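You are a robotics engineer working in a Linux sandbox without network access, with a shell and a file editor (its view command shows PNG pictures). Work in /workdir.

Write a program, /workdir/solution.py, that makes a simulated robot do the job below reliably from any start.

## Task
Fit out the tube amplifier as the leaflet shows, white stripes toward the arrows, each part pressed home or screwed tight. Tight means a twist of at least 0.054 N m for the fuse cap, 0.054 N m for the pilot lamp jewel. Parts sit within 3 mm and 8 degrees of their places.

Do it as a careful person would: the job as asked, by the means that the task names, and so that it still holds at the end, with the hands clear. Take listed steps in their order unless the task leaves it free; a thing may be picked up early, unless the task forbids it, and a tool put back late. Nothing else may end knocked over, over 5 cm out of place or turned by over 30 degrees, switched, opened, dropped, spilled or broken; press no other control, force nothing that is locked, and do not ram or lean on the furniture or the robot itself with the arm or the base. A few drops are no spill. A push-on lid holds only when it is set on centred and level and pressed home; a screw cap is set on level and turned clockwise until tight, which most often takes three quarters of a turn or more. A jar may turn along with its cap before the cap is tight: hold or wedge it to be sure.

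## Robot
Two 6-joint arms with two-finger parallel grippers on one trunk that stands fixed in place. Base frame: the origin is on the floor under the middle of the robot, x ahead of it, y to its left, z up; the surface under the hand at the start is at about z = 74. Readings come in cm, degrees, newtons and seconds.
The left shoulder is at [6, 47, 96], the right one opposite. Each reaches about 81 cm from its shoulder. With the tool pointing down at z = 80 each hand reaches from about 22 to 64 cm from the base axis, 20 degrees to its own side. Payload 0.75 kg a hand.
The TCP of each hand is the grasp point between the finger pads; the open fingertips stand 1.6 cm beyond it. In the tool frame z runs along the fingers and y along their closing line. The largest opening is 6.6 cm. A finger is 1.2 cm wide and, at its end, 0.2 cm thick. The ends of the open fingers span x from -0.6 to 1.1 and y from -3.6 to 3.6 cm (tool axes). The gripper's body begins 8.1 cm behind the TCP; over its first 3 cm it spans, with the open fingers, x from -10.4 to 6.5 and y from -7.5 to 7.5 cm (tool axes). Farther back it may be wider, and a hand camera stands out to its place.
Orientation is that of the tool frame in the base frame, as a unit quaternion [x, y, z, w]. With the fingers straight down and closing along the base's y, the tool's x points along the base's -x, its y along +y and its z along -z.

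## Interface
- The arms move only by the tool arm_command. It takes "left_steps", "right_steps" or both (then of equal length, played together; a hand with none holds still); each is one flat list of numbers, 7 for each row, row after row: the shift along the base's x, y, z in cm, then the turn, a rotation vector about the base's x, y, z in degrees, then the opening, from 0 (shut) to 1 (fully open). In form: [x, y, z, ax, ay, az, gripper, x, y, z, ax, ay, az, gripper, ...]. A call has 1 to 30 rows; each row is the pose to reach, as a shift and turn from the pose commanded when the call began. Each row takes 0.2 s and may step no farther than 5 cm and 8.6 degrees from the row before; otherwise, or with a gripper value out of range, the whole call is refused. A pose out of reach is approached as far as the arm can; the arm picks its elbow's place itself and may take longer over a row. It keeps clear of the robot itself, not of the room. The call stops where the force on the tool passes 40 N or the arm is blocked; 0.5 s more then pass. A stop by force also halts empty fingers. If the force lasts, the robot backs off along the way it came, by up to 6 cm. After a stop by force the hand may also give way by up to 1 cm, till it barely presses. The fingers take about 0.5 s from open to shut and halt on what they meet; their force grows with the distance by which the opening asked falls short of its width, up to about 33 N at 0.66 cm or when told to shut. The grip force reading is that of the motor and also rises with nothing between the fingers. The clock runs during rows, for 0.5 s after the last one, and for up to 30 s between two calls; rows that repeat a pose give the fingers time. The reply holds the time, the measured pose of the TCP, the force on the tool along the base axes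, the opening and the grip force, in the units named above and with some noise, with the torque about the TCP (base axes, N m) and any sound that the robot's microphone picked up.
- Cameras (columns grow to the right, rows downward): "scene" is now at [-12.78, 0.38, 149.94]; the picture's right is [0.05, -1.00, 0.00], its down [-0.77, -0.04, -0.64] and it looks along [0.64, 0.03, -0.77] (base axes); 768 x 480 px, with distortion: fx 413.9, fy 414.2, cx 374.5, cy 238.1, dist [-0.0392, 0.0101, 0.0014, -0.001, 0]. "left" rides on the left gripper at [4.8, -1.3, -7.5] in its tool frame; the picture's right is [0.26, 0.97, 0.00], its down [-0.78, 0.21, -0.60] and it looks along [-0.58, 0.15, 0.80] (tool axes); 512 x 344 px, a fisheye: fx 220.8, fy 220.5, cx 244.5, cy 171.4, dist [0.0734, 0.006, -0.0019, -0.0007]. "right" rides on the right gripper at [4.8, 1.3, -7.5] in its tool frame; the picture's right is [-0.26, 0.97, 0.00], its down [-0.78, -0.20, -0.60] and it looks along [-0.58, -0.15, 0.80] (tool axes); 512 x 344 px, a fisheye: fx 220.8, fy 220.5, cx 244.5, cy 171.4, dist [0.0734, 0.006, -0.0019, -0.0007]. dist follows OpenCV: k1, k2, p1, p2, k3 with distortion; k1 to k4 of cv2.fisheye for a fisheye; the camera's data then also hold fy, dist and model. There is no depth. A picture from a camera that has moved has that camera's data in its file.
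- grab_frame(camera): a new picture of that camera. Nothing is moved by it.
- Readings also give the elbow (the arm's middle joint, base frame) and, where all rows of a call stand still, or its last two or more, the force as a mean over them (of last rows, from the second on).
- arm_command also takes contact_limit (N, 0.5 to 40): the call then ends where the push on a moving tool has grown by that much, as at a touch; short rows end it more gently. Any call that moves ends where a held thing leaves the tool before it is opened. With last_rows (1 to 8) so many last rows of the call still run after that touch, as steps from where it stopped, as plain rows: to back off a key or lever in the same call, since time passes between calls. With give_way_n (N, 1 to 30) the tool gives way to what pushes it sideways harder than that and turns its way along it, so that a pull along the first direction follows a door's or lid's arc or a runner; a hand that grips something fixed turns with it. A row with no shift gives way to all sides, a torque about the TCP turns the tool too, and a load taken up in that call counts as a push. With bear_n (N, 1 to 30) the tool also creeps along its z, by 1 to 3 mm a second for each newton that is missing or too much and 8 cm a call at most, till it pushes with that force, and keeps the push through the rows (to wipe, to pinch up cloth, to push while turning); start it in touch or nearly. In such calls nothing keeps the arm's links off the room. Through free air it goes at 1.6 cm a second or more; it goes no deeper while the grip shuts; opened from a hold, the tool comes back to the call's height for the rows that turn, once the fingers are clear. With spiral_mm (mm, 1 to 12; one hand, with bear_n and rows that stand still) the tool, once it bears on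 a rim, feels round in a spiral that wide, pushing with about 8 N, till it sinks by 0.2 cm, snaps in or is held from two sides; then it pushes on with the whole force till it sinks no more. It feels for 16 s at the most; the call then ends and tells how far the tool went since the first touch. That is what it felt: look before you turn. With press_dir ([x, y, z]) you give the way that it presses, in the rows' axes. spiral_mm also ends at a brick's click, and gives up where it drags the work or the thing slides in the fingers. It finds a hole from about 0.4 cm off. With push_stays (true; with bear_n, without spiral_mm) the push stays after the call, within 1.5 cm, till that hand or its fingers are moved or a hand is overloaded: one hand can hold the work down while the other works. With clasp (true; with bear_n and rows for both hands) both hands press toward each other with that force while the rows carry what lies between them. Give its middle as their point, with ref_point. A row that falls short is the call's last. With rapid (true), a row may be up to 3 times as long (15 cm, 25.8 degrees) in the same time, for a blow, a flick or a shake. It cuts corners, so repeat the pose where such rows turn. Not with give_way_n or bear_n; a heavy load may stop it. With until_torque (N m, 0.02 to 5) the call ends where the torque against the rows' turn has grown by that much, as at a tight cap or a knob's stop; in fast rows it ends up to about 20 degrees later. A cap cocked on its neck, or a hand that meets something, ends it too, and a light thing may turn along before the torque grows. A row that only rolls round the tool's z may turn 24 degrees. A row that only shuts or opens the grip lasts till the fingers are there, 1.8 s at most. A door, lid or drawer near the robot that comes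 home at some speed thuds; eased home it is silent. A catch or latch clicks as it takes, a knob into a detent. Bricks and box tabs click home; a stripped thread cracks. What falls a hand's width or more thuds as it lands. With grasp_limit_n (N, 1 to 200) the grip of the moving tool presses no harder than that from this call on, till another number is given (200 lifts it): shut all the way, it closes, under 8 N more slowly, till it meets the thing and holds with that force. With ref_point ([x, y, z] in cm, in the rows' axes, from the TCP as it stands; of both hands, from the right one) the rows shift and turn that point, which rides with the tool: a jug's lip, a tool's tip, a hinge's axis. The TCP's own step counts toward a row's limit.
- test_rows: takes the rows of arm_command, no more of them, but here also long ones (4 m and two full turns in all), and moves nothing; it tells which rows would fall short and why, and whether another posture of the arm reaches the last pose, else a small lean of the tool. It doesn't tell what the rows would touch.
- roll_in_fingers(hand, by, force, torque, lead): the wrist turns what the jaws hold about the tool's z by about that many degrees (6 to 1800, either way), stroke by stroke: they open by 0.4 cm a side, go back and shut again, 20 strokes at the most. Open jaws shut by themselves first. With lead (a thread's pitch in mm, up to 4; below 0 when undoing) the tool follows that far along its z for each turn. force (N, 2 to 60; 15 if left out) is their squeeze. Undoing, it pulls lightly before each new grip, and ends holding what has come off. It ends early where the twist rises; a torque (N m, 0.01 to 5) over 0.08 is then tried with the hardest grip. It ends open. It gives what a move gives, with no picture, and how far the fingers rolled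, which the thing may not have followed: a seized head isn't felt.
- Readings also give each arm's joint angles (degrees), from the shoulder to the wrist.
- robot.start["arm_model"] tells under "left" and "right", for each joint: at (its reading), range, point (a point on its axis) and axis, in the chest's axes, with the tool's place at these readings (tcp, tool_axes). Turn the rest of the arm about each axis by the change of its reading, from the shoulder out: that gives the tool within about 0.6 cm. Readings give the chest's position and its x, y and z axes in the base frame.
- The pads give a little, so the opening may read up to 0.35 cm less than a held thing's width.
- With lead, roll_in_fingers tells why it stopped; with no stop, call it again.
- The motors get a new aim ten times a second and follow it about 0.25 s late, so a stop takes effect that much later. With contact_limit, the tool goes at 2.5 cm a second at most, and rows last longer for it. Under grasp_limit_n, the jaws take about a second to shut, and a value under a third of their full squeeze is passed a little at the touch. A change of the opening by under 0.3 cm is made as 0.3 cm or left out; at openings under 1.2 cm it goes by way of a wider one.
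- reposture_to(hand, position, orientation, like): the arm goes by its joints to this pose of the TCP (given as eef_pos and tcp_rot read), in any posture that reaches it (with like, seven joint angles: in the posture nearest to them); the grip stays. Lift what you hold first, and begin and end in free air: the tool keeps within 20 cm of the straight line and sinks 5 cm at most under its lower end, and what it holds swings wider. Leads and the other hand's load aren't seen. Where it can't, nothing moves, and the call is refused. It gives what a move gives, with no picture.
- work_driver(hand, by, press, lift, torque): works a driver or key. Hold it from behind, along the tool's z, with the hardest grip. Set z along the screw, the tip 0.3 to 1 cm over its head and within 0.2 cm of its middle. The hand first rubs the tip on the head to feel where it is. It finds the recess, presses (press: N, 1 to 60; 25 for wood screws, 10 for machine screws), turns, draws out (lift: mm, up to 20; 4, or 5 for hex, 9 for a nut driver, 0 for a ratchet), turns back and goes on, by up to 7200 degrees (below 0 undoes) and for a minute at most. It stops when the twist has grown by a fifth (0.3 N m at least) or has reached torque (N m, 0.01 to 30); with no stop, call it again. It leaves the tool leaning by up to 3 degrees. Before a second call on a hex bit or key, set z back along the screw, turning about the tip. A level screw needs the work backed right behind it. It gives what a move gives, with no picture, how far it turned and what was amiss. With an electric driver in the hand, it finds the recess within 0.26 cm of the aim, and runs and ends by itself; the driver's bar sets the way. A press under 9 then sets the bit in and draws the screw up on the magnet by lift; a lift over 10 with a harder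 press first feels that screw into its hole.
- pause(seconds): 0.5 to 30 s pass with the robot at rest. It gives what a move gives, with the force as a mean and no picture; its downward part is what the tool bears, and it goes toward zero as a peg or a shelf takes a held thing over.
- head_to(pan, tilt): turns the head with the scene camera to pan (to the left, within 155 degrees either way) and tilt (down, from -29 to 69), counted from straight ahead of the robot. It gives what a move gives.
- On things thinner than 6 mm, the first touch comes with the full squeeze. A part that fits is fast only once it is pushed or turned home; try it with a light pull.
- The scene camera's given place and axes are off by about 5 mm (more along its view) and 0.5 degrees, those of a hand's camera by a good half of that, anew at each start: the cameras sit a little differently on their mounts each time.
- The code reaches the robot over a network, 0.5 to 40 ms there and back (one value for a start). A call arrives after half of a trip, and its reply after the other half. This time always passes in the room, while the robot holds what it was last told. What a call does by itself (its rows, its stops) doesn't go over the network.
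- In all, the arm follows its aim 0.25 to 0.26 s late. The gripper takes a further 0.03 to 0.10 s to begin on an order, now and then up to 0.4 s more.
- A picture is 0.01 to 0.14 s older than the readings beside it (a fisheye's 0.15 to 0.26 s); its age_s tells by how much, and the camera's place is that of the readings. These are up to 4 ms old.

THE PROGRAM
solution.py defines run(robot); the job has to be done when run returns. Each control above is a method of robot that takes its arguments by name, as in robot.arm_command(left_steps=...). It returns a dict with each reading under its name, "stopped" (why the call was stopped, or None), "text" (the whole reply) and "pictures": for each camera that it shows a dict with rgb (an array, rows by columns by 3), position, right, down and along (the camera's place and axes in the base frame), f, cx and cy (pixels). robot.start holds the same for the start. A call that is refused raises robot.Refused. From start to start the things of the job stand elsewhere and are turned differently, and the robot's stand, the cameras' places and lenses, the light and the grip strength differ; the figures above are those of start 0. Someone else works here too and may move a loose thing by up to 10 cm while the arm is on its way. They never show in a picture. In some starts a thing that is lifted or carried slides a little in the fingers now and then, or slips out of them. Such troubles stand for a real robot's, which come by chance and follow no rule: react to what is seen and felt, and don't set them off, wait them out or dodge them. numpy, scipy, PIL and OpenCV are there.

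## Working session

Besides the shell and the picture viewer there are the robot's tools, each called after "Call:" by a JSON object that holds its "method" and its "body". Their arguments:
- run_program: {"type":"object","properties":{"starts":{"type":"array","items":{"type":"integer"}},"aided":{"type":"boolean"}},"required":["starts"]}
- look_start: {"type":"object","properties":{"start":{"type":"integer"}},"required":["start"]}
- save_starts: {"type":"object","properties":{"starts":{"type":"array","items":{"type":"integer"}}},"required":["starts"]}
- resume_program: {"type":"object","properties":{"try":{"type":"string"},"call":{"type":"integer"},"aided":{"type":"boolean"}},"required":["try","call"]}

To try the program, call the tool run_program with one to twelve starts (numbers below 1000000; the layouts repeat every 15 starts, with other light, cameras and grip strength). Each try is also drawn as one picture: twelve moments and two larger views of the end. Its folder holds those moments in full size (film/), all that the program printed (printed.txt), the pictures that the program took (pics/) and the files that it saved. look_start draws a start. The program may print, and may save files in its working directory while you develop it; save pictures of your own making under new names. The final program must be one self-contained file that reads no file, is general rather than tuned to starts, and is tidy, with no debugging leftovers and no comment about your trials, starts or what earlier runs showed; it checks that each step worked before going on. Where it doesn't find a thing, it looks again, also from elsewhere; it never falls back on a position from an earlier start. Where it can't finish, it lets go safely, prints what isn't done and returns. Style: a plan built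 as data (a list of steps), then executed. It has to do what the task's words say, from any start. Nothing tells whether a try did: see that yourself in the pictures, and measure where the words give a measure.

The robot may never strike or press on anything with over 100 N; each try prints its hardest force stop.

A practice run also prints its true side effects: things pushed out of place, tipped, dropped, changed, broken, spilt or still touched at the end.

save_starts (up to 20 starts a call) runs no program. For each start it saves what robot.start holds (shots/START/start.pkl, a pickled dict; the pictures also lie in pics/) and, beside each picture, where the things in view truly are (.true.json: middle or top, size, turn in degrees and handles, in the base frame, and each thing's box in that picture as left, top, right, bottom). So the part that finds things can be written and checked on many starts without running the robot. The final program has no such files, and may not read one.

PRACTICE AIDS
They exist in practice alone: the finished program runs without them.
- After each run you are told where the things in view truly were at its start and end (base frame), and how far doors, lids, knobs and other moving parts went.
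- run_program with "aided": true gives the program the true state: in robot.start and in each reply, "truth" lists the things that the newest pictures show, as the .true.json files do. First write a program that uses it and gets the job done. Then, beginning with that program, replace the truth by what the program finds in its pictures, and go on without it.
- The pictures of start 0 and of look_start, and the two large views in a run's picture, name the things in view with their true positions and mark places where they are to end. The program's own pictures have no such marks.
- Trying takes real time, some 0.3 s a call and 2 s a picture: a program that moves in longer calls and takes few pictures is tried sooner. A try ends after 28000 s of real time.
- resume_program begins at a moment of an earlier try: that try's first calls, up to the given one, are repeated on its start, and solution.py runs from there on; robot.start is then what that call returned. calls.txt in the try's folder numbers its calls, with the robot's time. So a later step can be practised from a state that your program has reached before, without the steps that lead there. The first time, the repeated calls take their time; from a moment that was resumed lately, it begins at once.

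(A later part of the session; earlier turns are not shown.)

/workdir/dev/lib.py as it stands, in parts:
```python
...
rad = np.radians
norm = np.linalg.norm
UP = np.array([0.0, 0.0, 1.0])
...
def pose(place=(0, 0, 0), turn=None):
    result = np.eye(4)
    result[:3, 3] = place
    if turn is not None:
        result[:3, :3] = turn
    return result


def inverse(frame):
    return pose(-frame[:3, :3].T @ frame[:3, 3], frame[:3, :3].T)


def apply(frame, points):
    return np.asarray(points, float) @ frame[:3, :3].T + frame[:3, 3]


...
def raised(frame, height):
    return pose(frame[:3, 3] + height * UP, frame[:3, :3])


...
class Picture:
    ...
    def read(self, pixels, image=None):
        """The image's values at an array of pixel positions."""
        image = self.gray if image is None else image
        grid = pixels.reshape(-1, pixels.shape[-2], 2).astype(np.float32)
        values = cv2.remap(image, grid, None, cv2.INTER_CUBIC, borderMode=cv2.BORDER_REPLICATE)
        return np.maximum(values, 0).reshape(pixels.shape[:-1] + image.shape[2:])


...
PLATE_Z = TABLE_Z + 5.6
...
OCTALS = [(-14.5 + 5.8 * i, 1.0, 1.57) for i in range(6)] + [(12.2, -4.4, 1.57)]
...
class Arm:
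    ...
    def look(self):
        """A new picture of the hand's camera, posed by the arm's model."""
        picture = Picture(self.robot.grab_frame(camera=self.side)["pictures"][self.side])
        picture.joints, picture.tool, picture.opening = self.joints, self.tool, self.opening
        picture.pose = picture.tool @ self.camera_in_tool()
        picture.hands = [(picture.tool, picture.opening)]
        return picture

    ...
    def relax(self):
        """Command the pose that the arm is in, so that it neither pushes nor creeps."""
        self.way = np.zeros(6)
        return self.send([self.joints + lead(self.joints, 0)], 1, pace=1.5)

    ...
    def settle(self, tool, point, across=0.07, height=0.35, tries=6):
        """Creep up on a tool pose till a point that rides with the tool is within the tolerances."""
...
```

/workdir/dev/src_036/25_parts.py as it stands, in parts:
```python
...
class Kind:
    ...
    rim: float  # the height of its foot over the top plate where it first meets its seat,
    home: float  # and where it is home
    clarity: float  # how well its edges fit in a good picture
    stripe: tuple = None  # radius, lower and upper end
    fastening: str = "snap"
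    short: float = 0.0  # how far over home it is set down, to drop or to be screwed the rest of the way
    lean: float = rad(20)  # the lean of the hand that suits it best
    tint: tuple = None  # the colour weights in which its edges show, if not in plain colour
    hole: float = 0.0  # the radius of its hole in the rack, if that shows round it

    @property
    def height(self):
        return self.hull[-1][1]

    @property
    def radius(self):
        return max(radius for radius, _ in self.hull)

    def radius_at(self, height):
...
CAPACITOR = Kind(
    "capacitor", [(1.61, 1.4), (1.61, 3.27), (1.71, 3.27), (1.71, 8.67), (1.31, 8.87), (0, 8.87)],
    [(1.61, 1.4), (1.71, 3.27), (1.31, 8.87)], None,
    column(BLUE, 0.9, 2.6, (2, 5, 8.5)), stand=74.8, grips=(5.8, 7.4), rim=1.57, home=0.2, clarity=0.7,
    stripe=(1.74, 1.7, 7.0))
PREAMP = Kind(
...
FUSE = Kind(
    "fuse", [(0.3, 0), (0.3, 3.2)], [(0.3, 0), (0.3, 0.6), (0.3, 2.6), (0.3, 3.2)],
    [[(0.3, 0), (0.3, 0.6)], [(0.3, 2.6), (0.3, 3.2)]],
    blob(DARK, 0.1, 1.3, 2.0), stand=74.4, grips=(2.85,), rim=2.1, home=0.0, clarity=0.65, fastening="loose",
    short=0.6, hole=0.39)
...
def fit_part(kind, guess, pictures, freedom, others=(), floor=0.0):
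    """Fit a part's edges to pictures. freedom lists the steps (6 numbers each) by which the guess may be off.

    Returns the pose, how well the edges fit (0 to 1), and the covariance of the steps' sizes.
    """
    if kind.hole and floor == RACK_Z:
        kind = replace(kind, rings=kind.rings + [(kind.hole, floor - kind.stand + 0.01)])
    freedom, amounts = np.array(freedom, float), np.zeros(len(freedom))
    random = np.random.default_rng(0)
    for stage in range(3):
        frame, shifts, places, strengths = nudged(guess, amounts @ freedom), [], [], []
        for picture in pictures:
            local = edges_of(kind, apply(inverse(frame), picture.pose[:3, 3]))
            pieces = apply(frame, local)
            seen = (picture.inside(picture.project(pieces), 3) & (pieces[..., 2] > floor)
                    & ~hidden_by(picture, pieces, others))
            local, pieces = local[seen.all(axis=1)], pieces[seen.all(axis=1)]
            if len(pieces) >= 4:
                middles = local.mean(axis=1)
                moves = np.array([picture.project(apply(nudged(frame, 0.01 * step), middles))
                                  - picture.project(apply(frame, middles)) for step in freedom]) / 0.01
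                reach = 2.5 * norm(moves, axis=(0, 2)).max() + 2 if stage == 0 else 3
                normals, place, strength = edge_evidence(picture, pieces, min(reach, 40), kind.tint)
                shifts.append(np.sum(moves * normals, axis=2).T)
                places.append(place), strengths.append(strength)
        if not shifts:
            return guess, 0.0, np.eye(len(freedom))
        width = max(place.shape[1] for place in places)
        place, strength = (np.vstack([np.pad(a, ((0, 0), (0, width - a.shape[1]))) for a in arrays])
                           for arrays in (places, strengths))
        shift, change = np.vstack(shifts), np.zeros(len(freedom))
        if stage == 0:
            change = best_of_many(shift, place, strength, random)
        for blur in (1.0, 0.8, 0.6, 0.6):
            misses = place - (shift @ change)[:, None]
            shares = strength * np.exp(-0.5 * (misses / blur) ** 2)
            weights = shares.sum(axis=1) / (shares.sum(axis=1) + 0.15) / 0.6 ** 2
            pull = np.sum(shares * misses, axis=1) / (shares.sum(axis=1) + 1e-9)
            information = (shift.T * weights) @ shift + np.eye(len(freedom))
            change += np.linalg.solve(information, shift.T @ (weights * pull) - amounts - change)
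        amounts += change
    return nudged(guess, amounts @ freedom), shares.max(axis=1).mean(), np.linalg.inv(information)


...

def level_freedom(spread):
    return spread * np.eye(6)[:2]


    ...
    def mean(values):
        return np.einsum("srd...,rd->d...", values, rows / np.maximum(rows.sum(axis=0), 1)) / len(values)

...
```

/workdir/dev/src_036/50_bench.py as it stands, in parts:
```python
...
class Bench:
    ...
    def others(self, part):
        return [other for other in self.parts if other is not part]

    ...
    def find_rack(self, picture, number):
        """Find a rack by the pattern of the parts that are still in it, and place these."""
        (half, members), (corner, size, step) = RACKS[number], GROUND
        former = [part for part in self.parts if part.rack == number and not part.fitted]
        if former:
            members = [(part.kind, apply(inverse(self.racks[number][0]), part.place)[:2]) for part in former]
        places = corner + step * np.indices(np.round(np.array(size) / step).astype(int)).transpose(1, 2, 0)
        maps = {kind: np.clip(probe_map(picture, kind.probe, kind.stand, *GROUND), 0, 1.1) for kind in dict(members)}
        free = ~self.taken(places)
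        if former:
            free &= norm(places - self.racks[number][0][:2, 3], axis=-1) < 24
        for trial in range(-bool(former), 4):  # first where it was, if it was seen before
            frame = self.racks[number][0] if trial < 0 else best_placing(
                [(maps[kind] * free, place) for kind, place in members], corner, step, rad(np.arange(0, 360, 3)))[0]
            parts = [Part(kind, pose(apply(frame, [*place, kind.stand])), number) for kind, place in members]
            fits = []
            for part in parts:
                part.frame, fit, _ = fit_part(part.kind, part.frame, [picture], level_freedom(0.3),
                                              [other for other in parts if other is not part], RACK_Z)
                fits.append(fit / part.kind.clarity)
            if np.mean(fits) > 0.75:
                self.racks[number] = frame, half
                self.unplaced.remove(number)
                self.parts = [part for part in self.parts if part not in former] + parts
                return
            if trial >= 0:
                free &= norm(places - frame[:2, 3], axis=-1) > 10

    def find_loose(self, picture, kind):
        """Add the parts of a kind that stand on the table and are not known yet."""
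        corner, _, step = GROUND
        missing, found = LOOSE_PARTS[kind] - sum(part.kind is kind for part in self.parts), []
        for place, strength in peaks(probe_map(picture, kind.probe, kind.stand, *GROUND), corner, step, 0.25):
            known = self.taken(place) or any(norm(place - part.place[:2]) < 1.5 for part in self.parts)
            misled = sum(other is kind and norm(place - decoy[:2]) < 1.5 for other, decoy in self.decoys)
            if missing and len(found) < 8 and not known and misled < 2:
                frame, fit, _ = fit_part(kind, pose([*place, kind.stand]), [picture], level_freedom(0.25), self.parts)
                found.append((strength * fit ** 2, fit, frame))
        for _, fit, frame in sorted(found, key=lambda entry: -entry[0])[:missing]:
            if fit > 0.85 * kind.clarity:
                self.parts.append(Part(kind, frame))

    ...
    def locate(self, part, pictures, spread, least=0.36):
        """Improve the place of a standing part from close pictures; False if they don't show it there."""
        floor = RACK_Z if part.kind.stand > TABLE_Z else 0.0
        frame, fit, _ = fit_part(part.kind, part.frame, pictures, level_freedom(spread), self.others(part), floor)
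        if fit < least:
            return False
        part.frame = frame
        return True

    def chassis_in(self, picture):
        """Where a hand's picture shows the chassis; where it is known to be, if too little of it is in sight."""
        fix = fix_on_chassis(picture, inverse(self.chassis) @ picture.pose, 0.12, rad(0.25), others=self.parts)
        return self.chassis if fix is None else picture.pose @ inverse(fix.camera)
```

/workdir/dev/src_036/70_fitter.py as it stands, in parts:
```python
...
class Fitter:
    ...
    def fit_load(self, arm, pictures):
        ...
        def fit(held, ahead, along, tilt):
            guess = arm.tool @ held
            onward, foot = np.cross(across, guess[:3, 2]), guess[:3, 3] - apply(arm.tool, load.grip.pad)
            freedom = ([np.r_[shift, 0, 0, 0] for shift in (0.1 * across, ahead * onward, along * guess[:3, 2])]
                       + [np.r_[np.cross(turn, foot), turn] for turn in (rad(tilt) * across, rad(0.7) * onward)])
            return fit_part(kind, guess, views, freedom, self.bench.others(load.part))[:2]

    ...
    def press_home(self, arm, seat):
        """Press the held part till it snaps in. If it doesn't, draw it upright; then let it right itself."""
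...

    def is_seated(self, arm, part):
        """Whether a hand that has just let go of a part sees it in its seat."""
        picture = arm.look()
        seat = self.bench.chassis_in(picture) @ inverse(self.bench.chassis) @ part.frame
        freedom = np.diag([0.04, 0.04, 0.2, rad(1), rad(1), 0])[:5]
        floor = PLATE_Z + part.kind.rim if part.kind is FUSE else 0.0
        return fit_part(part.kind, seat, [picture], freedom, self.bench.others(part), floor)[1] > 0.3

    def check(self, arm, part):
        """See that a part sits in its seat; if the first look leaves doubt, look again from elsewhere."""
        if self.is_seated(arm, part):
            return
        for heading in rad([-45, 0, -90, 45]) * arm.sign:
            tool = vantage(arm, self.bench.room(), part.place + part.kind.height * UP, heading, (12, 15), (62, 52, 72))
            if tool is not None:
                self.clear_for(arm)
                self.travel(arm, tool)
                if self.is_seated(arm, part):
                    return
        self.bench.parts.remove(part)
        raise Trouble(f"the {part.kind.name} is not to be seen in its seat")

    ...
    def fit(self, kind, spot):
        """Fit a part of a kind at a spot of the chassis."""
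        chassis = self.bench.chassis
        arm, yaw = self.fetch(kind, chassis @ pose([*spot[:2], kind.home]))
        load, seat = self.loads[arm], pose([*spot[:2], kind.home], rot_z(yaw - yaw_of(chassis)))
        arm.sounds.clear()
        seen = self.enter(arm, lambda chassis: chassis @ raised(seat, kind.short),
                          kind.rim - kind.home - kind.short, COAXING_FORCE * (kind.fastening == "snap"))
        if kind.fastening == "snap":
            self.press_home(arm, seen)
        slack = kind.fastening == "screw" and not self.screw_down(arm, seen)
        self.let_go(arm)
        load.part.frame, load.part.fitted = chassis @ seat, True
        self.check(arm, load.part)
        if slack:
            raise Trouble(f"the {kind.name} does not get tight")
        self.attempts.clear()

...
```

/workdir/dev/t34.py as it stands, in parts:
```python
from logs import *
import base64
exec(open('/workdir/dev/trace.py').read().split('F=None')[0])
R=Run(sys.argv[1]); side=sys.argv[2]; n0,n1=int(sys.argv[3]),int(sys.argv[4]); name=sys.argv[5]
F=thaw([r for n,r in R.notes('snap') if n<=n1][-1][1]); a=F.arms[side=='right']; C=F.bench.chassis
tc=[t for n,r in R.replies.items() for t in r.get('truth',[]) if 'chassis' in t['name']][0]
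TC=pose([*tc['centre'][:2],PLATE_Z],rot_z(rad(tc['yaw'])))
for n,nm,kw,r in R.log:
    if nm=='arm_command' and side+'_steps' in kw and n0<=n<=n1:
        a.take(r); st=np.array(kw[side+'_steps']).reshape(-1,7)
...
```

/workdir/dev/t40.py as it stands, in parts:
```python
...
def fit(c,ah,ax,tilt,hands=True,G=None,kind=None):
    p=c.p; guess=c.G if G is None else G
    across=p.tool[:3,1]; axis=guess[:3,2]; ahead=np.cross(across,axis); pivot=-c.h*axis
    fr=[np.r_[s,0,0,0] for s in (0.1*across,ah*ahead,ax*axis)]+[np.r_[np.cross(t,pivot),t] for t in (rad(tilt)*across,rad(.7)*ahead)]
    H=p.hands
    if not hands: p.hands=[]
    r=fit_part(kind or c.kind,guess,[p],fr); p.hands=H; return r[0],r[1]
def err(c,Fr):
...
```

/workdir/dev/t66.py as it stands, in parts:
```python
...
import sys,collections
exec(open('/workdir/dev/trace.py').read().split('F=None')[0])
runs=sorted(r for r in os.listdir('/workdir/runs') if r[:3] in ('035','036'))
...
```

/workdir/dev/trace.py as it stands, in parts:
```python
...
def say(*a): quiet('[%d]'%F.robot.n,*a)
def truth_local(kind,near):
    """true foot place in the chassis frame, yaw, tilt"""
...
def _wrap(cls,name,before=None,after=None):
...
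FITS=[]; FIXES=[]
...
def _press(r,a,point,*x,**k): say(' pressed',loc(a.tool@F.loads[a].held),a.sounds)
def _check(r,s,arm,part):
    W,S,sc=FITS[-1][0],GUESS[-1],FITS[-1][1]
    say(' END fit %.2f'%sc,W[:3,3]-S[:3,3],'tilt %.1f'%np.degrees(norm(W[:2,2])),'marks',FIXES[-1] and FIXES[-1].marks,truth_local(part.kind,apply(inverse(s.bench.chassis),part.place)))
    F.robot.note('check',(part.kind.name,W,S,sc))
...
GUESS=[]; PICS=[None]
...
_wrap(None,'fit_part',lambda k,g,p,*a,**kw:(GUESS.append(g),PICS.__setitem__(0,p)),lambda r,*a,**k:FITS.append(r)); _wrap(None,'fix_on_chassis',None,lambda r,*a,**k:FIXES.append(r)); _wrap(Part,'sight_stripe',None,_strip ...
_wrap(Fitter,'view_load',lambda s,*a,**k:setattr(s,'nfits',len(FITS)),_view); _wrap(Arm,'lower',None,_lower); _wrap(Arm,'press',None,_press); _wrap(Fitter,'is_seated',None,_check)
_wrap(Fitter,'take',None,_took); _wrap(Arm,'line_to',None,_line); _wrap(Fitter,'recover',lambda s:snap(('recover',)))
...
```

```bash
cd /workdir; python3 - <<'E'
def edit(p,*pairs):
    s=open(p).read()
    for a,b in pairs:
        assert s.count(a)==1,a
        s=s.replace(a,b)
    open(p,'w').write(s)
edit('src/50_bench.py',('''        frame, fit, _ = fit_part(part.kind, part.frame, pictures, level_freedom(spread), self.others(part), floor)
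        if fit < least:
            return False
        part.frame = frame
''','''        frame, fit = fit_part(part.kind, part.frame, pictures, shifts(spread, spread, 0.12), self.others(part), floor)
        if fit < least:
            return False
        part.frame = raised(frame, part.kind.stand - frame[2, 3])
'''),
('''part.frame, fit, _ = fit_part(part.kind, part.frame, [picture], level_freedom(0.3),
                                              [other''','''part.frame, fit = fit_part(part.kind, part.frame, [picture], shifts(0.3, 0.3),
                                           [other'''),
('frame, fit, _ = fit_part(kind, pose([*place, kind.stand]), [picture], level_freedom(0.25), self.parts)','frame, fit = fit_part(kind, pose([*place, kind.stand]), [picture], shifts(0.25, 0.25), self.parts)'))
edit('src/25_parts.py',('''def level_freedom(spread):
    return spread * np.eye(6)[:2]
''','''def shifts(*spreads):
    """The freedom to shift along x, y and z, as far as spreads are given."""
    return [spread * axis for spread, axis in zip(spreads, np.eye(6))]


def tilts(foot, *turns):
    """The freedom to turn by these vectors about a point from which the part's foot is so far off."""
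    return [np.r_[np.cross(turn, foot), turn] for turn in turns]
'''),
('''    Returns the pose, how well the edges fit (0 to 1), and the covariance of the steps' sizes.
''','''    Tells the pose, and how well the edges fit (0 to 1).
'''),
('frame, shifts, places, strengths = nudged','frame, effects, places, strengths = nudged'),
('shifts.append(np.sum(moves','effects.append(np.sum(moves'),
('''        if not shifts:
            return guess, 0.0, np.eye(len(freedom))''','''        if not effects:
            return guess, 0.0'''),
('np.vstack(shifts), np.zeros','np.vstack(effects), np.zeros'),
('shares.max(axis=1).mean(), np.linalg.inv(information)','shares.max(axis=1).mean()'),
('''    hole: float = 0.0  # the radius of its hole in the rack, if that shows round it
''','''    hole: float = 0.0  # the radius of its hole in the rack, if that shows round it
    rocks: bool = False  # whether it can still be tilted when it is home
'''),
('stripe=(1.74, 1.7, 7.0))','stripe=(1.74, 1.7, 7.0), rocks=True)'))
s=open('src/70_fitter.py').read()
old=s[s.index("    def is_seated(self"):s.index("    def check(self")]
edit('src/70_fitter.py',
('''                       + [np.r_[np.cross(turn, foot), turn] for turn in (rad(tilt) * across, rad(0.7) * onward)])
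            return fit_part(kind, guess, views, freedom, self.bench.others(load.part))[:2]''',
'''                       + tilts(foot, rad(tilt) * across, rad(0.7) * onward))
            return fit_part(kind, guess, views, freedom, self.bench.others(load.part))'''),
(old,'''    def see_in_seat(self, arm, part, seat):
        """Where a hand's camera sees a seat of the chassis, the part's pose in it, and whether it is there at all."""
        picture, kind = arm.look(), part.kind
        seen = self.bench.chassis_in(picture) @ seat
        play = rad(3 if kind.rocks else 1) * np.eye(3)[:2]
        frame, score = fit_part(kind, seen, [picture], shifts(0.04, 0.04, 0.15) + tilts(-1.4 * UP, *play),
                                self.bench.others(part), PLATE_Z + kind.rim if kind is FUSE else 0.0)
        return seen, frame, score > 0.3

    def straighten(self, arm, seat):
        """Draw the held part upright in its seat."""
        load = self.loads[arm]
        for _ in range(5):
            seen, frame, there = self.see_in_seat(arm, load.part, seat)
            if not there or norm(frame[:2, 2]) < rad(1.2):
                return
            load.held = inverse(arm.tool) @ frame
            arm.settle(seen @ inverse(load.held), apply(load.held, load.grip.height * UP), across=0.06, tries=3)
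            arm.relax()

'''),
('''    def check(self, arm, part):
        """See that a part sits in its seat; if the first look leaves doubt, look again from elsewhere."""
        if self.is_seated(arm, part):''','''    def check(self, arm, part, seat):
        """See that a part sits in its seat; if the first look leaves doubt, look again from elsewhere."""
        if self.see_in_seat(arm, part, seat)[2]:'''),
('                if self.is_seated(arm, part):','                if self.see_in_seat(arm, part, seat)[2]:'),
('''            self.press_home(arm, seen)
''','''            self.press_home(arm, seen)
        if kind.rocks:
            self.straighten(arm, seat)
'''),
('self.check(arm, load.part)','self.check(arm, load.part, seat)'))
edit('dev/trace.py',("_wrap(Fitter,'is_seated',None,_check)","_wrap(Fitter,'see_in_seat',None,_check)"),
('''def _check(r,s,arm,part):
    W,S,sc=FITS[-1][0],GUESS[-1],FITS[-1][1]
''','''def _check(r,s,arm,part,seat):
    W,S,sc=FITS[-1][0],GUESS[-1],FITS[-1][1]
    if arm in s.loads: return say(' rocks fit %.2f'%sc,W[:3,3]-S[:3,3],'tilt',np.degrees(W[:2,2]),'marks',FIXES[-1] and FIXES[-1].marks,truth_local(part.kind,seat[:3,3]))
'''))
open('dev/e32.py','w').write('''
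PLAN=[[(CAPACITOR, OCTALS[5]), (CAPACITOR, OCTALS[6])]]
''')
E
sed -i 's/r=fit_part(kind or c.kind,guess,\[p\],fr)/r=fit_part(kind or c.kind,guess,[p],fr)/' dev/t40.py; grep -n "level_freedom\|, _ = fit_part" src/*.py; awk 'length>120{print FILENAME": "FNR}' src/*.py; ./build.sh dev/trace.py dev/go_on.py dev/e32.py; python3 -m pyflakes dev/lib.py 2>&1 | head
```

```text
python3.13: No module named pyflakes
```

Call:
{"method": "run_program", "body": {"starts": [98,88,100,104,95,97], "aided": true}}

```text
start 98: the program ran to its end; ended at 205 s after 143 calls; force stops 0; side effects: none; picture: runs/037_start98/film.png
truly, at the start (base frame, cm): amplifier chassis middle [48.9, 0.3, 80.1], turned -88.0 degrees; power tube middle [70.0, 39.1, 80.2], turned -77.0 degrees; power tube middle [69.1, 32.8, 80.2], turned -132.0 degrees; power tube middle [68.3, 26.5, 80.2], turned -97.0 degrees; power tube middle [64.0, 39.9, 80.2], turned -42.0 degrees; rectifier tube middle [62.0, -31.6, 81.0], turned -88.0 degrees; plug-in capacitor middle [58.9, -25.6, 79.2], turned -33.0 degrees; plug-in capacitor middle [64.7, -37.2, 79.2], turned -113.0 degrees; preamp tube middle [63.2, 33.6, 78.3], turned -117.0 degrees; tube shield middle [43.3, 22.1, 77.1], turned -66.0 degrees; control knob middle [38.0, -23.3, 75.0], turned -96.0 degrees; preamp tube middle [62.4, 27.2, 78.3], turned -57.0 degrees; tube shield middle [40.4, 27.5, 77.1], turned -88.0 degrees; control knob middle [43.6, -22.8, 75.0], turned -122.0 degrees; preamp tube middle [56.8, 28.0, 78.3], turned -87.0 degrees; tube shield middle [31.9, 30.4, 77.1], turned -95.0 degrees
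truly, at the end (base frame, cm): amplifier chassis middle [48.9, 0.3, 80.1], turned -88.0 degrees; power tube middle [70.0, 39.1, 80.2], turned -77.0 degrees; power tube middle [69.1, 32.8, 80.2], turned -132.0 degrees; power tube middle [68.3, 26.5, 80.2], turned -97.0 degrees; power tube middle [64.0, 39.9, 80.2], turned -42.0 degrees; rectifier tube middle [62.0, -31.6, 81.0], turned -88.0 degrees; plug-in capacitor middle [50.2, -14.2, 84.3], turned -87.0 degrees; plug-in capacitor middle [44.7, -12.1, 84.3], turned -89.0 degrees; preamp tube middle [63.2, 33.6, 78.3], turned -117.0 degrees; tube shield middle [43.3, 22.1, 77.1], turned -66.0 degrees; control knob middle [38.0, -23.3, 75.0], turned -96.0 degrees; preamp tube middle [62.4, 27.2, 78.3], turned -57.0 degrees; tube shield middle [40.4, 27.5, 77.1], turned -88.0 degrees; control knob middle [43.6, -22.8, 75.0], turned -122.0 degrees; preamp tube middle [56.8, 28.0, 78.3], turned -87.0 degrees; tube shield middle [31.9, 30.4, 77.1], turned -95.0 degrees
All parts are fitted.
real time 210, cpu 13, calls 143

start 88: the program ran to its end; ended at 230 s after 148 calls; force stops 0; side effects: none; picture: runs/037_start88/film.png
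truly, at the start (base frame, cm): amplifier chassis middle [52.2, -1.7, 80.1], turned -87.0 degrees; power tube middle [61.5, 42.1, 80.2], turned -63.0 degrees; power tube middle [62.3, 35.8, 80.2], turned -118.0 degrees; power tube middle [63.1, 29.4, 80.2], turned -83.0 degrees; power tube middle [55.5, 41.4, 80.2], turned -28.0 degrees; rectifier tube middle [65.7, -33.7, 81.0], turned -129.0 degrees; plug-in capacitor middle [67.3, -27.1, 79.2], turned -74.0 degrees; plug-in capacitor middle [64.2, -39.8, 79.2], turned -154.0 degrees; preamp tube middle [56.3, 35.0, 78.3], turned -103.0 degrees; tube shield middle [36.1, 21.0, 77.1], turned -101.0 degrees; control knob middle [34.4, -13.9, 75.0], turned -113.0 degrees; preamp tube middle [57.1, 28.7, 78.3], turned -43.0 degrees; tube shield middle [39.1, 27.5, 77.1], turned -106.0 degrees; control knob middle [50.3, -36.2, 75.0], turned -54.0 degrees; preamp tube middle [51.6, 28.0, 78.3], turned -73.0 degrees; tube shield middle [30.9, 24.5, 77.1], turned -124.0 degrees
truly, at the end (base frame, cm): amplifier chassis middle [52.2, -1.7, 80.1], turned -87.0 degrees; power tube middle [61.5, 42.1, 80.2], turned -63.0 degrees; power tube middle [62.3, 35.8, 80.2], turned -118.0 degrees; power tube middle [63.1, 29.4, 80.2], turned -83.0 degrees; power tube middle [55.5, 41.4, 80.2], turned -28.0 degrees; rectifier tube middle [65.7, -33.7, 81.0], turned -129.0 degrees; plug-in capacitor middle [53.9, -16.2, 84.3], turned -90.0 degrees; plug-in capacitor middle [48.3, -14.2, 84.3], turned -87.0 degrees; preamp tube middle [56.3, 35.0, 78.3], turned -103.0 degrees; tube shield middle [36.1, 21.0, 77.1], turned -101.0 degrees; control knob middle [34.4, -13.9, 75.0], turned -113.0 degrees; preamp tube middle [57.1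, 28.7, 78.3], turned -43.0 degrees; tube shield middle [39.1, 27.5, 77.1], turned -106.0 degrees; control knob middle [50.3, -36.2, 75.0], turned -54.0 degrees; preamp tube middle [51.6, 28.0, 78.3], turned -73.0 degrees; tube shield middle [30.9, 24.5, 77.1], turned -124.0 degrees
fit: the right arm was stopped: stopped in row 6 (right hand): the held thing left the tool; the commanded pose is now the measured one
All parts are fitted.
real time 227, cpu 16, calls 148

start 100: the program ran to its end; ended at 222 s after 148 calls; force stops 0; side effects: none; picture: runs/037_start100/film.png
truly, at the start (base frame, cm): amplifier chassis middle [58.1, -2.6, 80.1], turned -84.0 degrees; power tube middle [65.5, 39.2, 80.2], turned -63.0 degrees; power tube middle [66.3, 32.9, 80.2], turned -118.0 degrees; power tube middle [67.1, 26.5, 80.2], turned -83.0 degrees; power tube middle [59.6, 38.5, 80.2], turned -28.0 degrees; rectifier tube middle [63.2, -36.2, 81.0], turned -109.0 degrees; plug-in capacitor middle [62.4, -29.4, 79.2], turned -54.0 degrees; plug-in capacitor middle [63.9, -42.3, 79.2], turned -134.0 degrees; preamp tube middle [60.3, 32.2, 78.3], turned -103.0 degrees; tube shield middle [37.4, 23.8, 77.1], turned -57.0 degrees; control knob middle [32.8, -21.5, 75.0], turned -73.0 degrees; preamp tube middle [61.1, 25.8, 78.3], turned -43.0 degrees; tube shield middle [43.1, 19.9, 77.1], turned -73.0 degrees; control knob middle [46.7, -34.9, 75.0], turned -111.0 degrees; preamp tube middle [55.5, 25.1, 78.3], turned -73.0 degrees; tube shield middle [45.8, 28.5, 77.1], turned -88.0 degrees
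truly, at the end (base frame, cm): amplifier chassis middle [58.1, -2.6, 80.1], turned -84.0 degrees; power tube middle [65.5, 39.2, 80.2], turned -63.0 degrees; power tube middle [66.3, 32.9, 80.2], turned -118.0 degrees; power tube middle [67.1, 26.5, 80.2], turned -83.0 degrees; power tube middle [59.6, 38.5, 80.2], turned -28.0 degrees; rectifier tube middle [63.2, -36.2, 81.0], turned -109.0 degrees; plug-in capacitor middle [60.5, -17.0, 84.3], turned -86.0 degrees; plug-in capacitor middle [54.7, -15.2, 84.4], turned -83.0 degrees; preamp tube middle [60.3, 32.2, 78.3], turned -103.0 degrees; tube shield middle [37.4, 23.8, 77.1], turned -57.0 degrees; control knob middle [32.8, -21.5, 75.0], turned -73.0 degrees; preamp tube middle [61.1, 25.8, 78.3], turned -43.0 degrees; tube shield middle [43.1, 19.9, 77.1], turned -73.0 degrees; control knob middle [46.7, -34.9, 75.0], turned -111.0 degrees; preamp tube middle [55.5, 25.1, 78.3], turned -73.0 degrees; tube shield middle [45.8, 28.5, 77.1], turned -88.0 degrees
All parts are fitted.
real time 229, cpu 13, calls 148

start 104: the program ran to its end; ended at 174 s after 113 calls; force stops 0; side effects: none; picture: runs/037_start104/film.png
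truly, at the start (base frame, cm): amplifier chassis middle [55.9, -2.4, 80.1], turned -86.0 degrees; power tube middle [69.0, 37.8, 80.2], turned -92.0 degrees; power tube middle [66.5, 31.8, 80.2], turned -147.0 degrees; power tube middle [64.1, 25.9, 80.2], turned -112.0 degrees; power tube middle [63.4, 40.0, 80.2], turned -57.0 degrees; rectifier tube middle [64.9, -36.2, 81.0], turned -109.0 degrees; plug-in capacitor middle [64.2, -29.4, 79.2], turned -54.0 degrees; plug-in capacitor middle [65.6, -42.3, 79.2], turned -134.0 degrees; preamp tube middle [61.0, 34.1, 78.3], turned -132.0 degrees; tube shield middle [32.1, 17.9, 77.1], turned -63.0 degrees; control knob middle [35.0, -13.4, 75.0], turned -63.0 degrees; preamp tube middle [58.6, 28.2, 78.3], turned -72.0 degrees; tube shield middle [35.4, 24.5, 77.1], turned -62.0 degrees; control knob middle [33.0, -26.6, 75.0], turned -55.0 degrees; preamp tube middle [53.4, 30.3, 78.3], turned -102.0 degrees; tube shield middle [41.3, 29.8, 77.1], turned -65.0 degrees
truly, at the end (base frame, cm): amplifier chassis middle [55.9, -2.4, 80.1], turned -86.0 degrees; power tube middle [69.0, 37.8, 80.2], turned -92.0 degrees; power tube middle [66.5, 31.8, 80.2], turned -147.0 degrees; power tube middle [64.1, 25.9, 80.2], turned -112.0 degrees; power tube middle [63.4, 40.0, 80.2], turned -57.0 degrees; rectifier tube middle [64.9, -36.2, 81.0], turned -109.0 degrees; plug-in capacitor middle [57.8, -16.8, 84.3], turned -86.0 degrees; plug-in capacitor middle [52.2, -14.8, 84.4], turned -88.0 degrees; preamp tube middle [61.0, 34.1, 78.3], turned -132.0 degrees; tube shield middle [32.1, 17.9, 77.1], turned -63.0 degrees; control knob middle [35.0, -13.4, 75.0], turned -63.0 degrees; preamp tube middle [58.6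, 28.2, 78.3], turned -72.0 degrees; tube shield middle [35.4, 24.5, 77.1], turned -62.0 degrees; control knob middle [33.0, -26.6, 75.0], turned -55.0 degrees; preamp tube middle [53.4, 30.3, 78.3], turned -102.0 degrees; tube shield middle [41.3, 29.8, 77.1], turned -65.0 degrees
All parts are fitted.
real time 171, cpu 12, calls 113

start 95: the program ran to its end; ended at 183 s after 123 calls; force stops 0; side effects: none; picture: runs/037_start95/film.png
truly, at the start (base frame, cm): amplifier chassis middle [51.3, -0.8, 80.1], turned -92.0 degrees; power tube middle [57.3, 43.2, 80.2], turned -35.0 degrees; power tube middle [61.0, 38.0, 80.2], turned -90.0 degrees; power tube middle [64.6, 32.8, 80.2], turned -55.0 degrees; power tube middle [52.4, 39.8, 80.2], turned 0.0 degrees; rectifier tube middle [64.4, -34.6, 81.0], turned -109.0 degrees; plug-in capacitor middle [63.6, -27.9, 79.2], turned -54.0 degrees; plug-in capacitor middle [65.0, -40.8, 79.2], turned -134.0 degrees; preamp tube middle [56.1, 34.6, 78.3], turned -75.0 degrees; tube shield middle [38.0, 22.9, 77.1], turned -98.0 degrees; control knob middle [31.4, -23.4, 75.0], turned -125.0 degrees; preamp tube middle [59.7, 29.3, 78.3], turned -15.0 degrees; tube shield middle [37.3, 28.4, 77.1], turned -115.0 degrees; control knob middle [39.8, -31.1, 75.0], turned -86.0 degrees; preamp tube middle [55.2, 26.1, 78.3], turned -45.0 degrees; tube shield middle [28.3, 23.1, 77.1], turned -84.0 degrees
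truly, at the end (base frame, cm): amplifier chassis middle [51.3, -0.8, 80.1], turned -92.0 degrees; power tube middle [57.3, 43.2, 80.2], turned -35.0 degrees; power tube middle [61.0, 38.0, 80.2], turned -90.0 degrees; power tube middle [64.6, 32.8, 80.2], turned -55.0 degrees; power tube middle [52.4, 39.8, 80.2], turned 0.0 degrees; rectifier tube middle [64.4, -34.6, 81.0], turned -109.0 degrees; plug-in capacitor middle [51.7, -15.3, 84.3], turned -93.0 degrees; plug-in capacitor middle [46.4, -12.8, 84.3], turned -91.0 degrees; preamp tube middle [56.1, 34.6, 78.3], turned -75.0 degrees; tube shield middle [38.0, 22.9, 77.1], turned -98.0 degrees; control knob middle [31.4, -23.4, 75.0], turned -125.0 degrees; preamp tube middle [59.7, 29.3, 78.3], turned -15.0 degrees; tube shield middle [37.3, 28.4, 77.1], turned -115.0 degrees; control knob middle [39.8, -31.1, 75.0], turned -86.0 degrees; preamp tube middle [55.2, 26.1, 78.3], turned -45.0 degrees; tube shield middle [28.3, 23.1, 77.1], turned -84.0 degrees
All parts are fitted.
real time 188, cpu 12, calls 123

start 97: the program ran to its end; ended at 222 s after 151 calls; force stops 0; side effects: none; picture: runs/037_start97/film.png
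truly, at the start (base frame, cm): amplifier chassis middle [49.9, -0.5, 80.1], turned -90.0 degrees; glass fuse middle [56.0, -32.3, 76.0], turned -85.0 degrees; power tube middle [64.6, 40.2, 80.2], turned -57.0 degrees; power tube middle [66.0, 33.9, 80.2], turned -112.0 degrees; power tube middle [67.4, 27.7, 80.2], turned -77.0 degrees; power tube middle [58.7, 38.8, 80.2], turned -22.0 degrees; rectifier tube middle [62.0, -35.3, 81.0], turned -110.0 degrees; plug-in capacitor middle [61.4, -28.5, 79.2], turned -55.0 degrees; plug-in capacitor middle [62.5, -41.5, 79.2], turned -135.0 degrees; preamp tube middle [60.2, 32.6, 78.3], turned -97.0 degrees; tube shield middle [38.2, 21.9, 77.1], turned -101.0 degrees; control knob middle [48.1, -22.3, 75.0], turned -109.0 degrees; preamp tube middle [61.6, 26.3, 78.3], turned -37.0 degrees; tube shield middle [39.2, 26.7, 77.1], turned -86.0 degrees; control knob middle [32.8, -19.8, 75.0], turned -81.0 degrees; preamp tube middle [56.1, 25.1, 78.3], turned -67.0 degrees
truly, at the end (base frame, cm): amplifier chassis middle [49.9, -0.5, 80.1], turned -90.0 degrees; power tube middle [64.6, 40.2, 80.2], turned -57.0 degrees; power tube middle [66.0, 33.9, 80.2], turned -112.0 degrees; power tube middle [67.4, 27.7, 80.2], turned -77.0 degrees; power tube middle [58.7, 38.8, 80.2], turned -22.0 degrees; rectifier tube middle [62.0, -35.3, 81.0], turned -110.0 degrees; plug-in capacitor middle [50.5, -15.0, 84.3], turned -89.0 degrees; plug-in capacitor middle [45.2, -12.7, 84.3], turned -91.0 degrees; preamp tube middle [60.2, 32.6, 78.3], turned -97.0 degrees; tube shield middle [38.2, 21.9, 77.1], turned -101.0 degrees; control knob middle [48.1, -22.3, 75.0], turned -109.0 degrees; preamp tube middle [61.6,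 26.3, 78.3], turned -37.0 degrees; tube shield middle [39.2, 26.7, 77.1], turned -86.0 degrees; control knob middle [32.8, -19.8, 75.0], turned -81.0 degrees; preamp tube middle [56.1, 25.1, 78.3], turned -67.0 degrees; tube shield middle [46.3, 34.9, 77.1], turned -56.0 degrees
All parts are fitted.
real time 235, cpu 13, calls 151
```

```bash
cd /workdir; for r in runs/037_*; do echo $r; grep "rocks\|END\|pressed\|left the" $r/trace.txt | cut -c1-150; done; python3 dev/t34.py 037_start88 right 50 66 capac | cut -c1-260
```

```text
runs/037_start100
[78]  pressed [14.38  1.35  0.25] yaw -0.5 tilt [-0.   0.4] ['snap']
[79]  rocks fit 0.66 [-0.09 -0.03  0.28] tilt [2.7  0.77] marks 13 TRUE d [-0.03 -0.11  0.  ] yaw -2 tilt 3
[83]  rocks fit 0.66 [-0.07 -0.02  0.29] tilt [1.09 0.02] marks 13 TRUE d [-0.04 -0.21  0.  ] yaw -2 tilt 2
[86]  END fit 0.61 [-0.06 -0.04  0.25] tilt 1.6 marks 14 TRUE d [-0.04 -0.21  0.  ] yaw -2 tilt 2
[135]  pressed [12.19 -4.07  0.32] yaw -0.1 tilt [-0.4  0.2] ['snap']
[136]  rocks fit 0.68 [-0.06  0.    0.27] tilt [2.79 0.62] marks 16 TRUE d [ 0.01 -0.    0.  ] yaw 1 tilt 3
[140]  rocks fit 0.70 [-0.03  0.    0.08] tilt [ 1.61 -0.07] marks 17 TRUE d [-0.01 -0.2   0.1 ] yaw 1 tilt 1
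[144]  rocks fit 0.69 [-0.02 -0.    0.08] tilt [0.3  0.21] marks 19 TRUE d [-0.02 -0.3   0.1 ] yaw 1 tilt 0
[147]  END fit 0.70 [-0.03  0.01  0.18] tilt 0.3 marks 16 TRUE d [-0.02 -0.3   0.1 ] yaw 1 tilt 0
runs/037_start104
[70]  pressed [14.43  0.96  0.38] yaw 0.1 tilt [0.5 0. ] ['snap']
[71]  rocks fit 0.62 [-0.09  0.05  0.17] tilt [ 0.52 -0.36] marks None TRUE d [-0.   -0.11  0.  ] yaw 1 tilt 1
[74]  END fit 0.70 [-0.07  0.03  0.15] tilt 0.9 marks None TRUE d [-0.   -0.11  0.  ] yaw 1 tilt 1
[99]  pressed [12.33 -4.05  0.32] yaw -0.1 tilt [-0.7  0.1] ['snap']
[100]  rocks fit 0.58 [-0.08  0.02  0.26] tilt [ 3.23 -0.11] marks 21 TRUE d [0.03 0.14 0.  ] yaw -1 tilt 4
[104]  rocks fit 0.60 [-0.05 -0.    0.07] tilt [ 1.82 -0.67] marks 21 TRUE d [ 0.02 -0.06  0.  ] yaw -1 tilt 1
[109]  rocks fit 0.58 [-0.03 -0.01  0.12] tilt [-0.01  0.68] marks 19 TRUE d [-0.09 -0.16  0.1 ] yaw -2 tilt 1
[112]  END fit 0.68 [-0.02 -0.    0.16] tilt 0.9 marks 17 TRUE d [-0.09 -0.16  0.1 ] yaw -2 tilt 1
runs/037_start88
[73]  pressed [14.51  1.04  0.6 ] yaw -1.0 tilt [-1.2  0.3] []
[77]  pressed [14.51  1.04  0.39] yaw -1.2 tilt [-0.9  0.2] ['snap']
[78]  rocks fit 0.66 [-0.09  0.01  0.18] tilt [1.32 0.7 ] marks None TRUE d [ 0.07 -0.06  0.  ] yaw -2 tilt 2
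[83]  rocks fit 0.67 [-0.06 -0.01  0.21] tilt [0.83 0.42] marks None TRUE d [ 0.07 -0.06  0.  ] yaw -3 tilt 1
[86]  END fit 0.65 [-0.04  0.01  0.2 ] tilt 1.0 marks None TRUE d [ 0.06 -0.16  0.  ] yaw -3 tilt 1
   [96] stopped in row 6 (right hand): the held thing left the tool; the commanded pose is now the measured one
fit: the right arm was stopped: stopped in row 6 (right hand): the held thing left the tool; the commanded pose is now the measured one
[138]  pressed [12.17 -4.56  0.28] yaw -0.3 tilt [ 1.2 -2.4] ['snap']
[139]  rocks fit 0.59 [0.02 0.06 0.14] tilt [-4.44 -1.37] marks 23 TRUE d [ 0.06 -0.45  0.  ] yaw 0 tilt 5
[144]  rocks fit 0.65 [-0.01  0.06  0.1 ] tilt [ 0.33 -0.64] marks 23 TRUE d [ 0.08 -0.15  0.1 ] yaw 0 tilt 0
[147]  END fit 0.71 [0.01 0.02 0.13] tilt 0.3 marks 26 TRUE d [ 0.08 -0.15  0.1 ] yaw 0 tilt 0
runs/037_start95
[74]  pressed [14.59  1.28  0.32] yaw -0.2 tilt [-0.   0.6] ['snap']
[75]  rocks fit 0.71 [-0.08  0.06  0.21] tilt [ 3.16 -1.06] marks None TRUE d [0.07 0.11 0.  ] yaw 0 tilt 4
[80]  rocks fit 0.69 [-0.03  0.04  0.08] tilt [0.95 0.58] marks None TRUE d [-0.02 -0.09  0.1 ] yaw -1 tilt 1
[83]  END fit 0.80 [-0.04  0.04  0.21] tilt 1.2 marks None TRUE d [-0.02 -0.09  0.1 ] yaw -1 tilt 1
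[109]  pressed [12.25 -4.19  0.26] yaw -0.4 tilt [-0.4  0.6] ['snap']
[110]  rocks fit 0.78 [-0.08  0.01  0.08] tilt [ 2.76 -0.4 ] marks 22 TRUE d [0.06 0.03 0.  ] yaw 1 tilt 3
[115]  rocks fit 0.75 [-0.05 -0.01  0.09] tilt [0.27 1.28] marks 23 TRUE d [-0.03 -0.18  0.  ] yaw 1 tilt 1
[119]  rocks fit 0.77 [-0.06  0.    0.11] tilt [0.81 0.35] marks 24 TRUE d [-0.04 -0.08  0.  ] yaw 1 tilt 1
[122]  END fit 0.80 [-0.06  0.01  0.14] tilt 0.8 marks 21 TRUE d [-0.04 -0.08  0.  ] yaw 1 tilt 1
runs/037_start97
[98]  pressed [14.42  0.75  0.8 ] yaw 0.2 tilt [ 0.9 -0.4] []
[103]  pressed [14.32  0.63  0.39] yaw -0.0 tilt [ 1.3 -0.4] ['snap']
[104]  rocks fit 0.68 [0.02 0.06 0.04] tilt [-2.45 -1.01] marks None TRUE d [ 0.1 -0.5  0. ] yaw 0 tilt 3
[108]  rocks fit 0.68 [-0.01  0.03  0.15] tilt [-1.13  0.35] marks None TRUE d [ 0.  -0.4  0. ] yaw 1 tilt 1
[111]  END fit 0.79 [0.02 0.04 0.16] tilt 1.0 marks None TRUE d [-0.  -0.4  0. ] yaw 1 tilt 1
[136]  pressed [12.16 -4.44  0.6 ] yaw 0.4 tilt [ 1.4 -1.1] []
[141]  pressed [12.16 -4.48  0.31] yaw 0.0 tilt [ 1.5 -1.2] ['snap']
[142]  rocks fit 0.70 [-0.04  0.02  0.06] tilt [-1.71 -1.67] marks 21 TRUE d [ 0.1 -0.5  0. ] yaw -2 tilt 2
[147]  rocks fit 0.69 [-0.07  0.01  0.11] tilt [0.2  0.03] marks 20 TRUE d [ 0.  -0.3  0. ] yaw -1 tilt 0
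[150]  END fit 0.77 [-0.06  0.01  0.11] tilt 0.3 marks 20 TRUE d [-0.  -0.3  0. ] yaw -1 tilt 0
runs/037_start98
[76]  pressed [14.46  0.92  0.49] yaw 0.2 tilt [ 1.3 -0.6] []
[81]  pressed [14.44  0.88  0.32] yaw 0.1 tilt [ 1.4 -0.6] ['snap']
[82]  rocks fit 0.70 [-0.04  0.05  0.1 ] tilt [-1.   -1.46] marks None TRUE d [ 0.13 -0.41  0.  ] yaw -1 tilt 2
[87]  rocks fit 0.68 [-0.05  0.05  0.16] tilt [ 0.06 -1.24] marks None TRUE d [ 0.13 -0.31  0.  ] yaw 0 tilt 1
[92]  rocks fit 0.72 [-0.03  0.03  0.18] tilt [ 0.27 -1.08] marks None TRUE d [ 0.13 -0.31  0.  ] yaw 1 tilt 1
[95]  END fit 0.78 [-0.03  0.01  0.14] tilt 1.2 marks None TRUE d [ 0.13 -0.31  0.  ] yaw 1 tilt 1
[130]  pressed [12.15 -4.21  0.28] yaw -0.3 tilt [-0.4  0.3] ['snap']
[131]  rocks fit 0.71 [-0.09 -0.    0.15] tilt [2.28 0.86] marks 15 TRUE d [-0.05 -0.13  0.  ] yaw 0 tilt 2
[135]  rocks fit 0.72 [-0.07  0.01  0.03] tilt [ 1.15 -0.4 ] marks 16 TRUE d [ 0.05 -0.23  0.  ] yaw -1 tilt 1
[139]  rocks fit 0.69 [-0.07  0.01  0.03] tilt [ 1.05 -0.42] marks 16 TRUE d [ 0.05 -0.23  0.  ] yaw -1 tilt 1
[142]  END fit 0.78 [-0.07  0.02  0.15] tilt 0.6 marks 13 TRUE d [ 0.05 -0.23  0.  ] yaw -1 tilt 1
50 3 [-0.02 -0.2  -0.57] tcp [26.11 13.65  6.62] o 4.59 chassis [26.16 13.95] z [74.8, 83.7] intool [ 3.18 -0.    6.27] yaw -74.0 tilt 0 F [-4.  0.  4.] 
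51 7 [ 0.1   0.21 -2.1 ] tcp [26.16 13.74  4.36] o 4.59 chassis [26.16 13.95] z [74.8, 83.7] intool [2.19 0.02 4.23] yaw -74.0 tilt 0 F [6. 1. 3.] 
53 3 [ 0.03 -0.04 -0.45] tcp [26.26 13.69  3.84] o 4.59 chassis [26.16 13.95] z [74.8, 83.7] intool [1.89 0.17 3.8 ] yaw -74.0 tilt 0 F [-6. -3.  2.] 
54 3 [ 0.08  0.07 -0.21] tcp [26.17 13.68  3.64] o 4.59 chassis [26.16 13.95] z [74.8, 83.7] intool [1.76 0.07 3.64] yaw -74.0 tilt 0 F [-8. -3.  3.] 
55 4 [0. 0. 0.] tcp [26.17 13.79  3.66] o 3.38 chassis [26.26 14.04] z [74.8, 83.7] intool [ 1.75 -0.04  3.57] yaw -74.0 tilt 0 F [-3. -2.  5.] 
56 9 [0.5  0.19 6.22] tcp [26.18 13.77  6.44] o 3.38 chassis [26.16 14.05] z [77.6, 86.5] intool [1.75 0.07 3.66] yaw -74.0 tilt 0 F [ 5.  2. -8.] 
57 20 [-14.27  10.88   2.06] tcp [14.59  0.58 12.42] o 3.38 chassis [14.65  0.83] z [83.6, 92.5] intool [1.77 0.04 3.62] yaw -87.0 tilt 1 F [3. 2. 5.] 
59 6 [ 0.33  0.01 -0.58] tcp [14.52  0.71 11.26] o 3.38 chassis [14.66  0.93] z [82.4, 91.3] intool [ 1.68 -0.03  3.6 ] yaw -88.0 tilt 1 F [-15. -14.  -4.] 
60 3 [ 0.31  0.26 -0.02] tcp [14.38  1.   11.31] o 3.38 chassis [14.47  1.24] z [82.4, 91.4] intool [ 1.74 -0.01  3.62] yaw -88.0 tilt 1 F [-14. -12.  -1.] 
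62 3 [-0.04 -0.04 -0.66] tcp [14.34  1.04 10.69] o 3.38 chassis [14.47  1.24] z [81.8, 90.7] intool [ 1.73 -0.01  3.6 ] yaw -87.0 tilt 1 F [-15. -13.  -2.] 
63 3 [-0.15 -0.19 -0.04] tcp [14.45  1.03 10.67] o 3.38 chassis [14.57  1.24] z [81.8, 90.7] intool [ 1.72 -0.01  3.58] yaw -88.0 tilt 1 F [ -9. -10.  -0.] 
64 3 [-0.18  0.16 -0.01] tcp [14.36  0.95 10.62] o 3.38 chassis [14.47  1.14] z [81.7, 90.7] intool [1.75 0.01 3.63] yaw -88.0 tilt 1 F [-14. -12.  -1.] 
65 3 [ 0.2  -0.31  0.  ] tcp [14.4   1.   10.64] o 3.38 chassis [14.57  1.24] z [81.8, 90.7] intool [ 1.71 -0.01  3.67] yaw -88.0 tilt 1 F [-4. -2.  1.] 
66 3 [-0.02 -0.02 -0.35] tcp [14.64  1.03 10.22] o 3.38 chassis [14.77  1.23] z [81.3, 90.3] intool [1.72 0.02 3.64] yaw -88.0 tilt 1 F [-15. -13.  -2.] 
```

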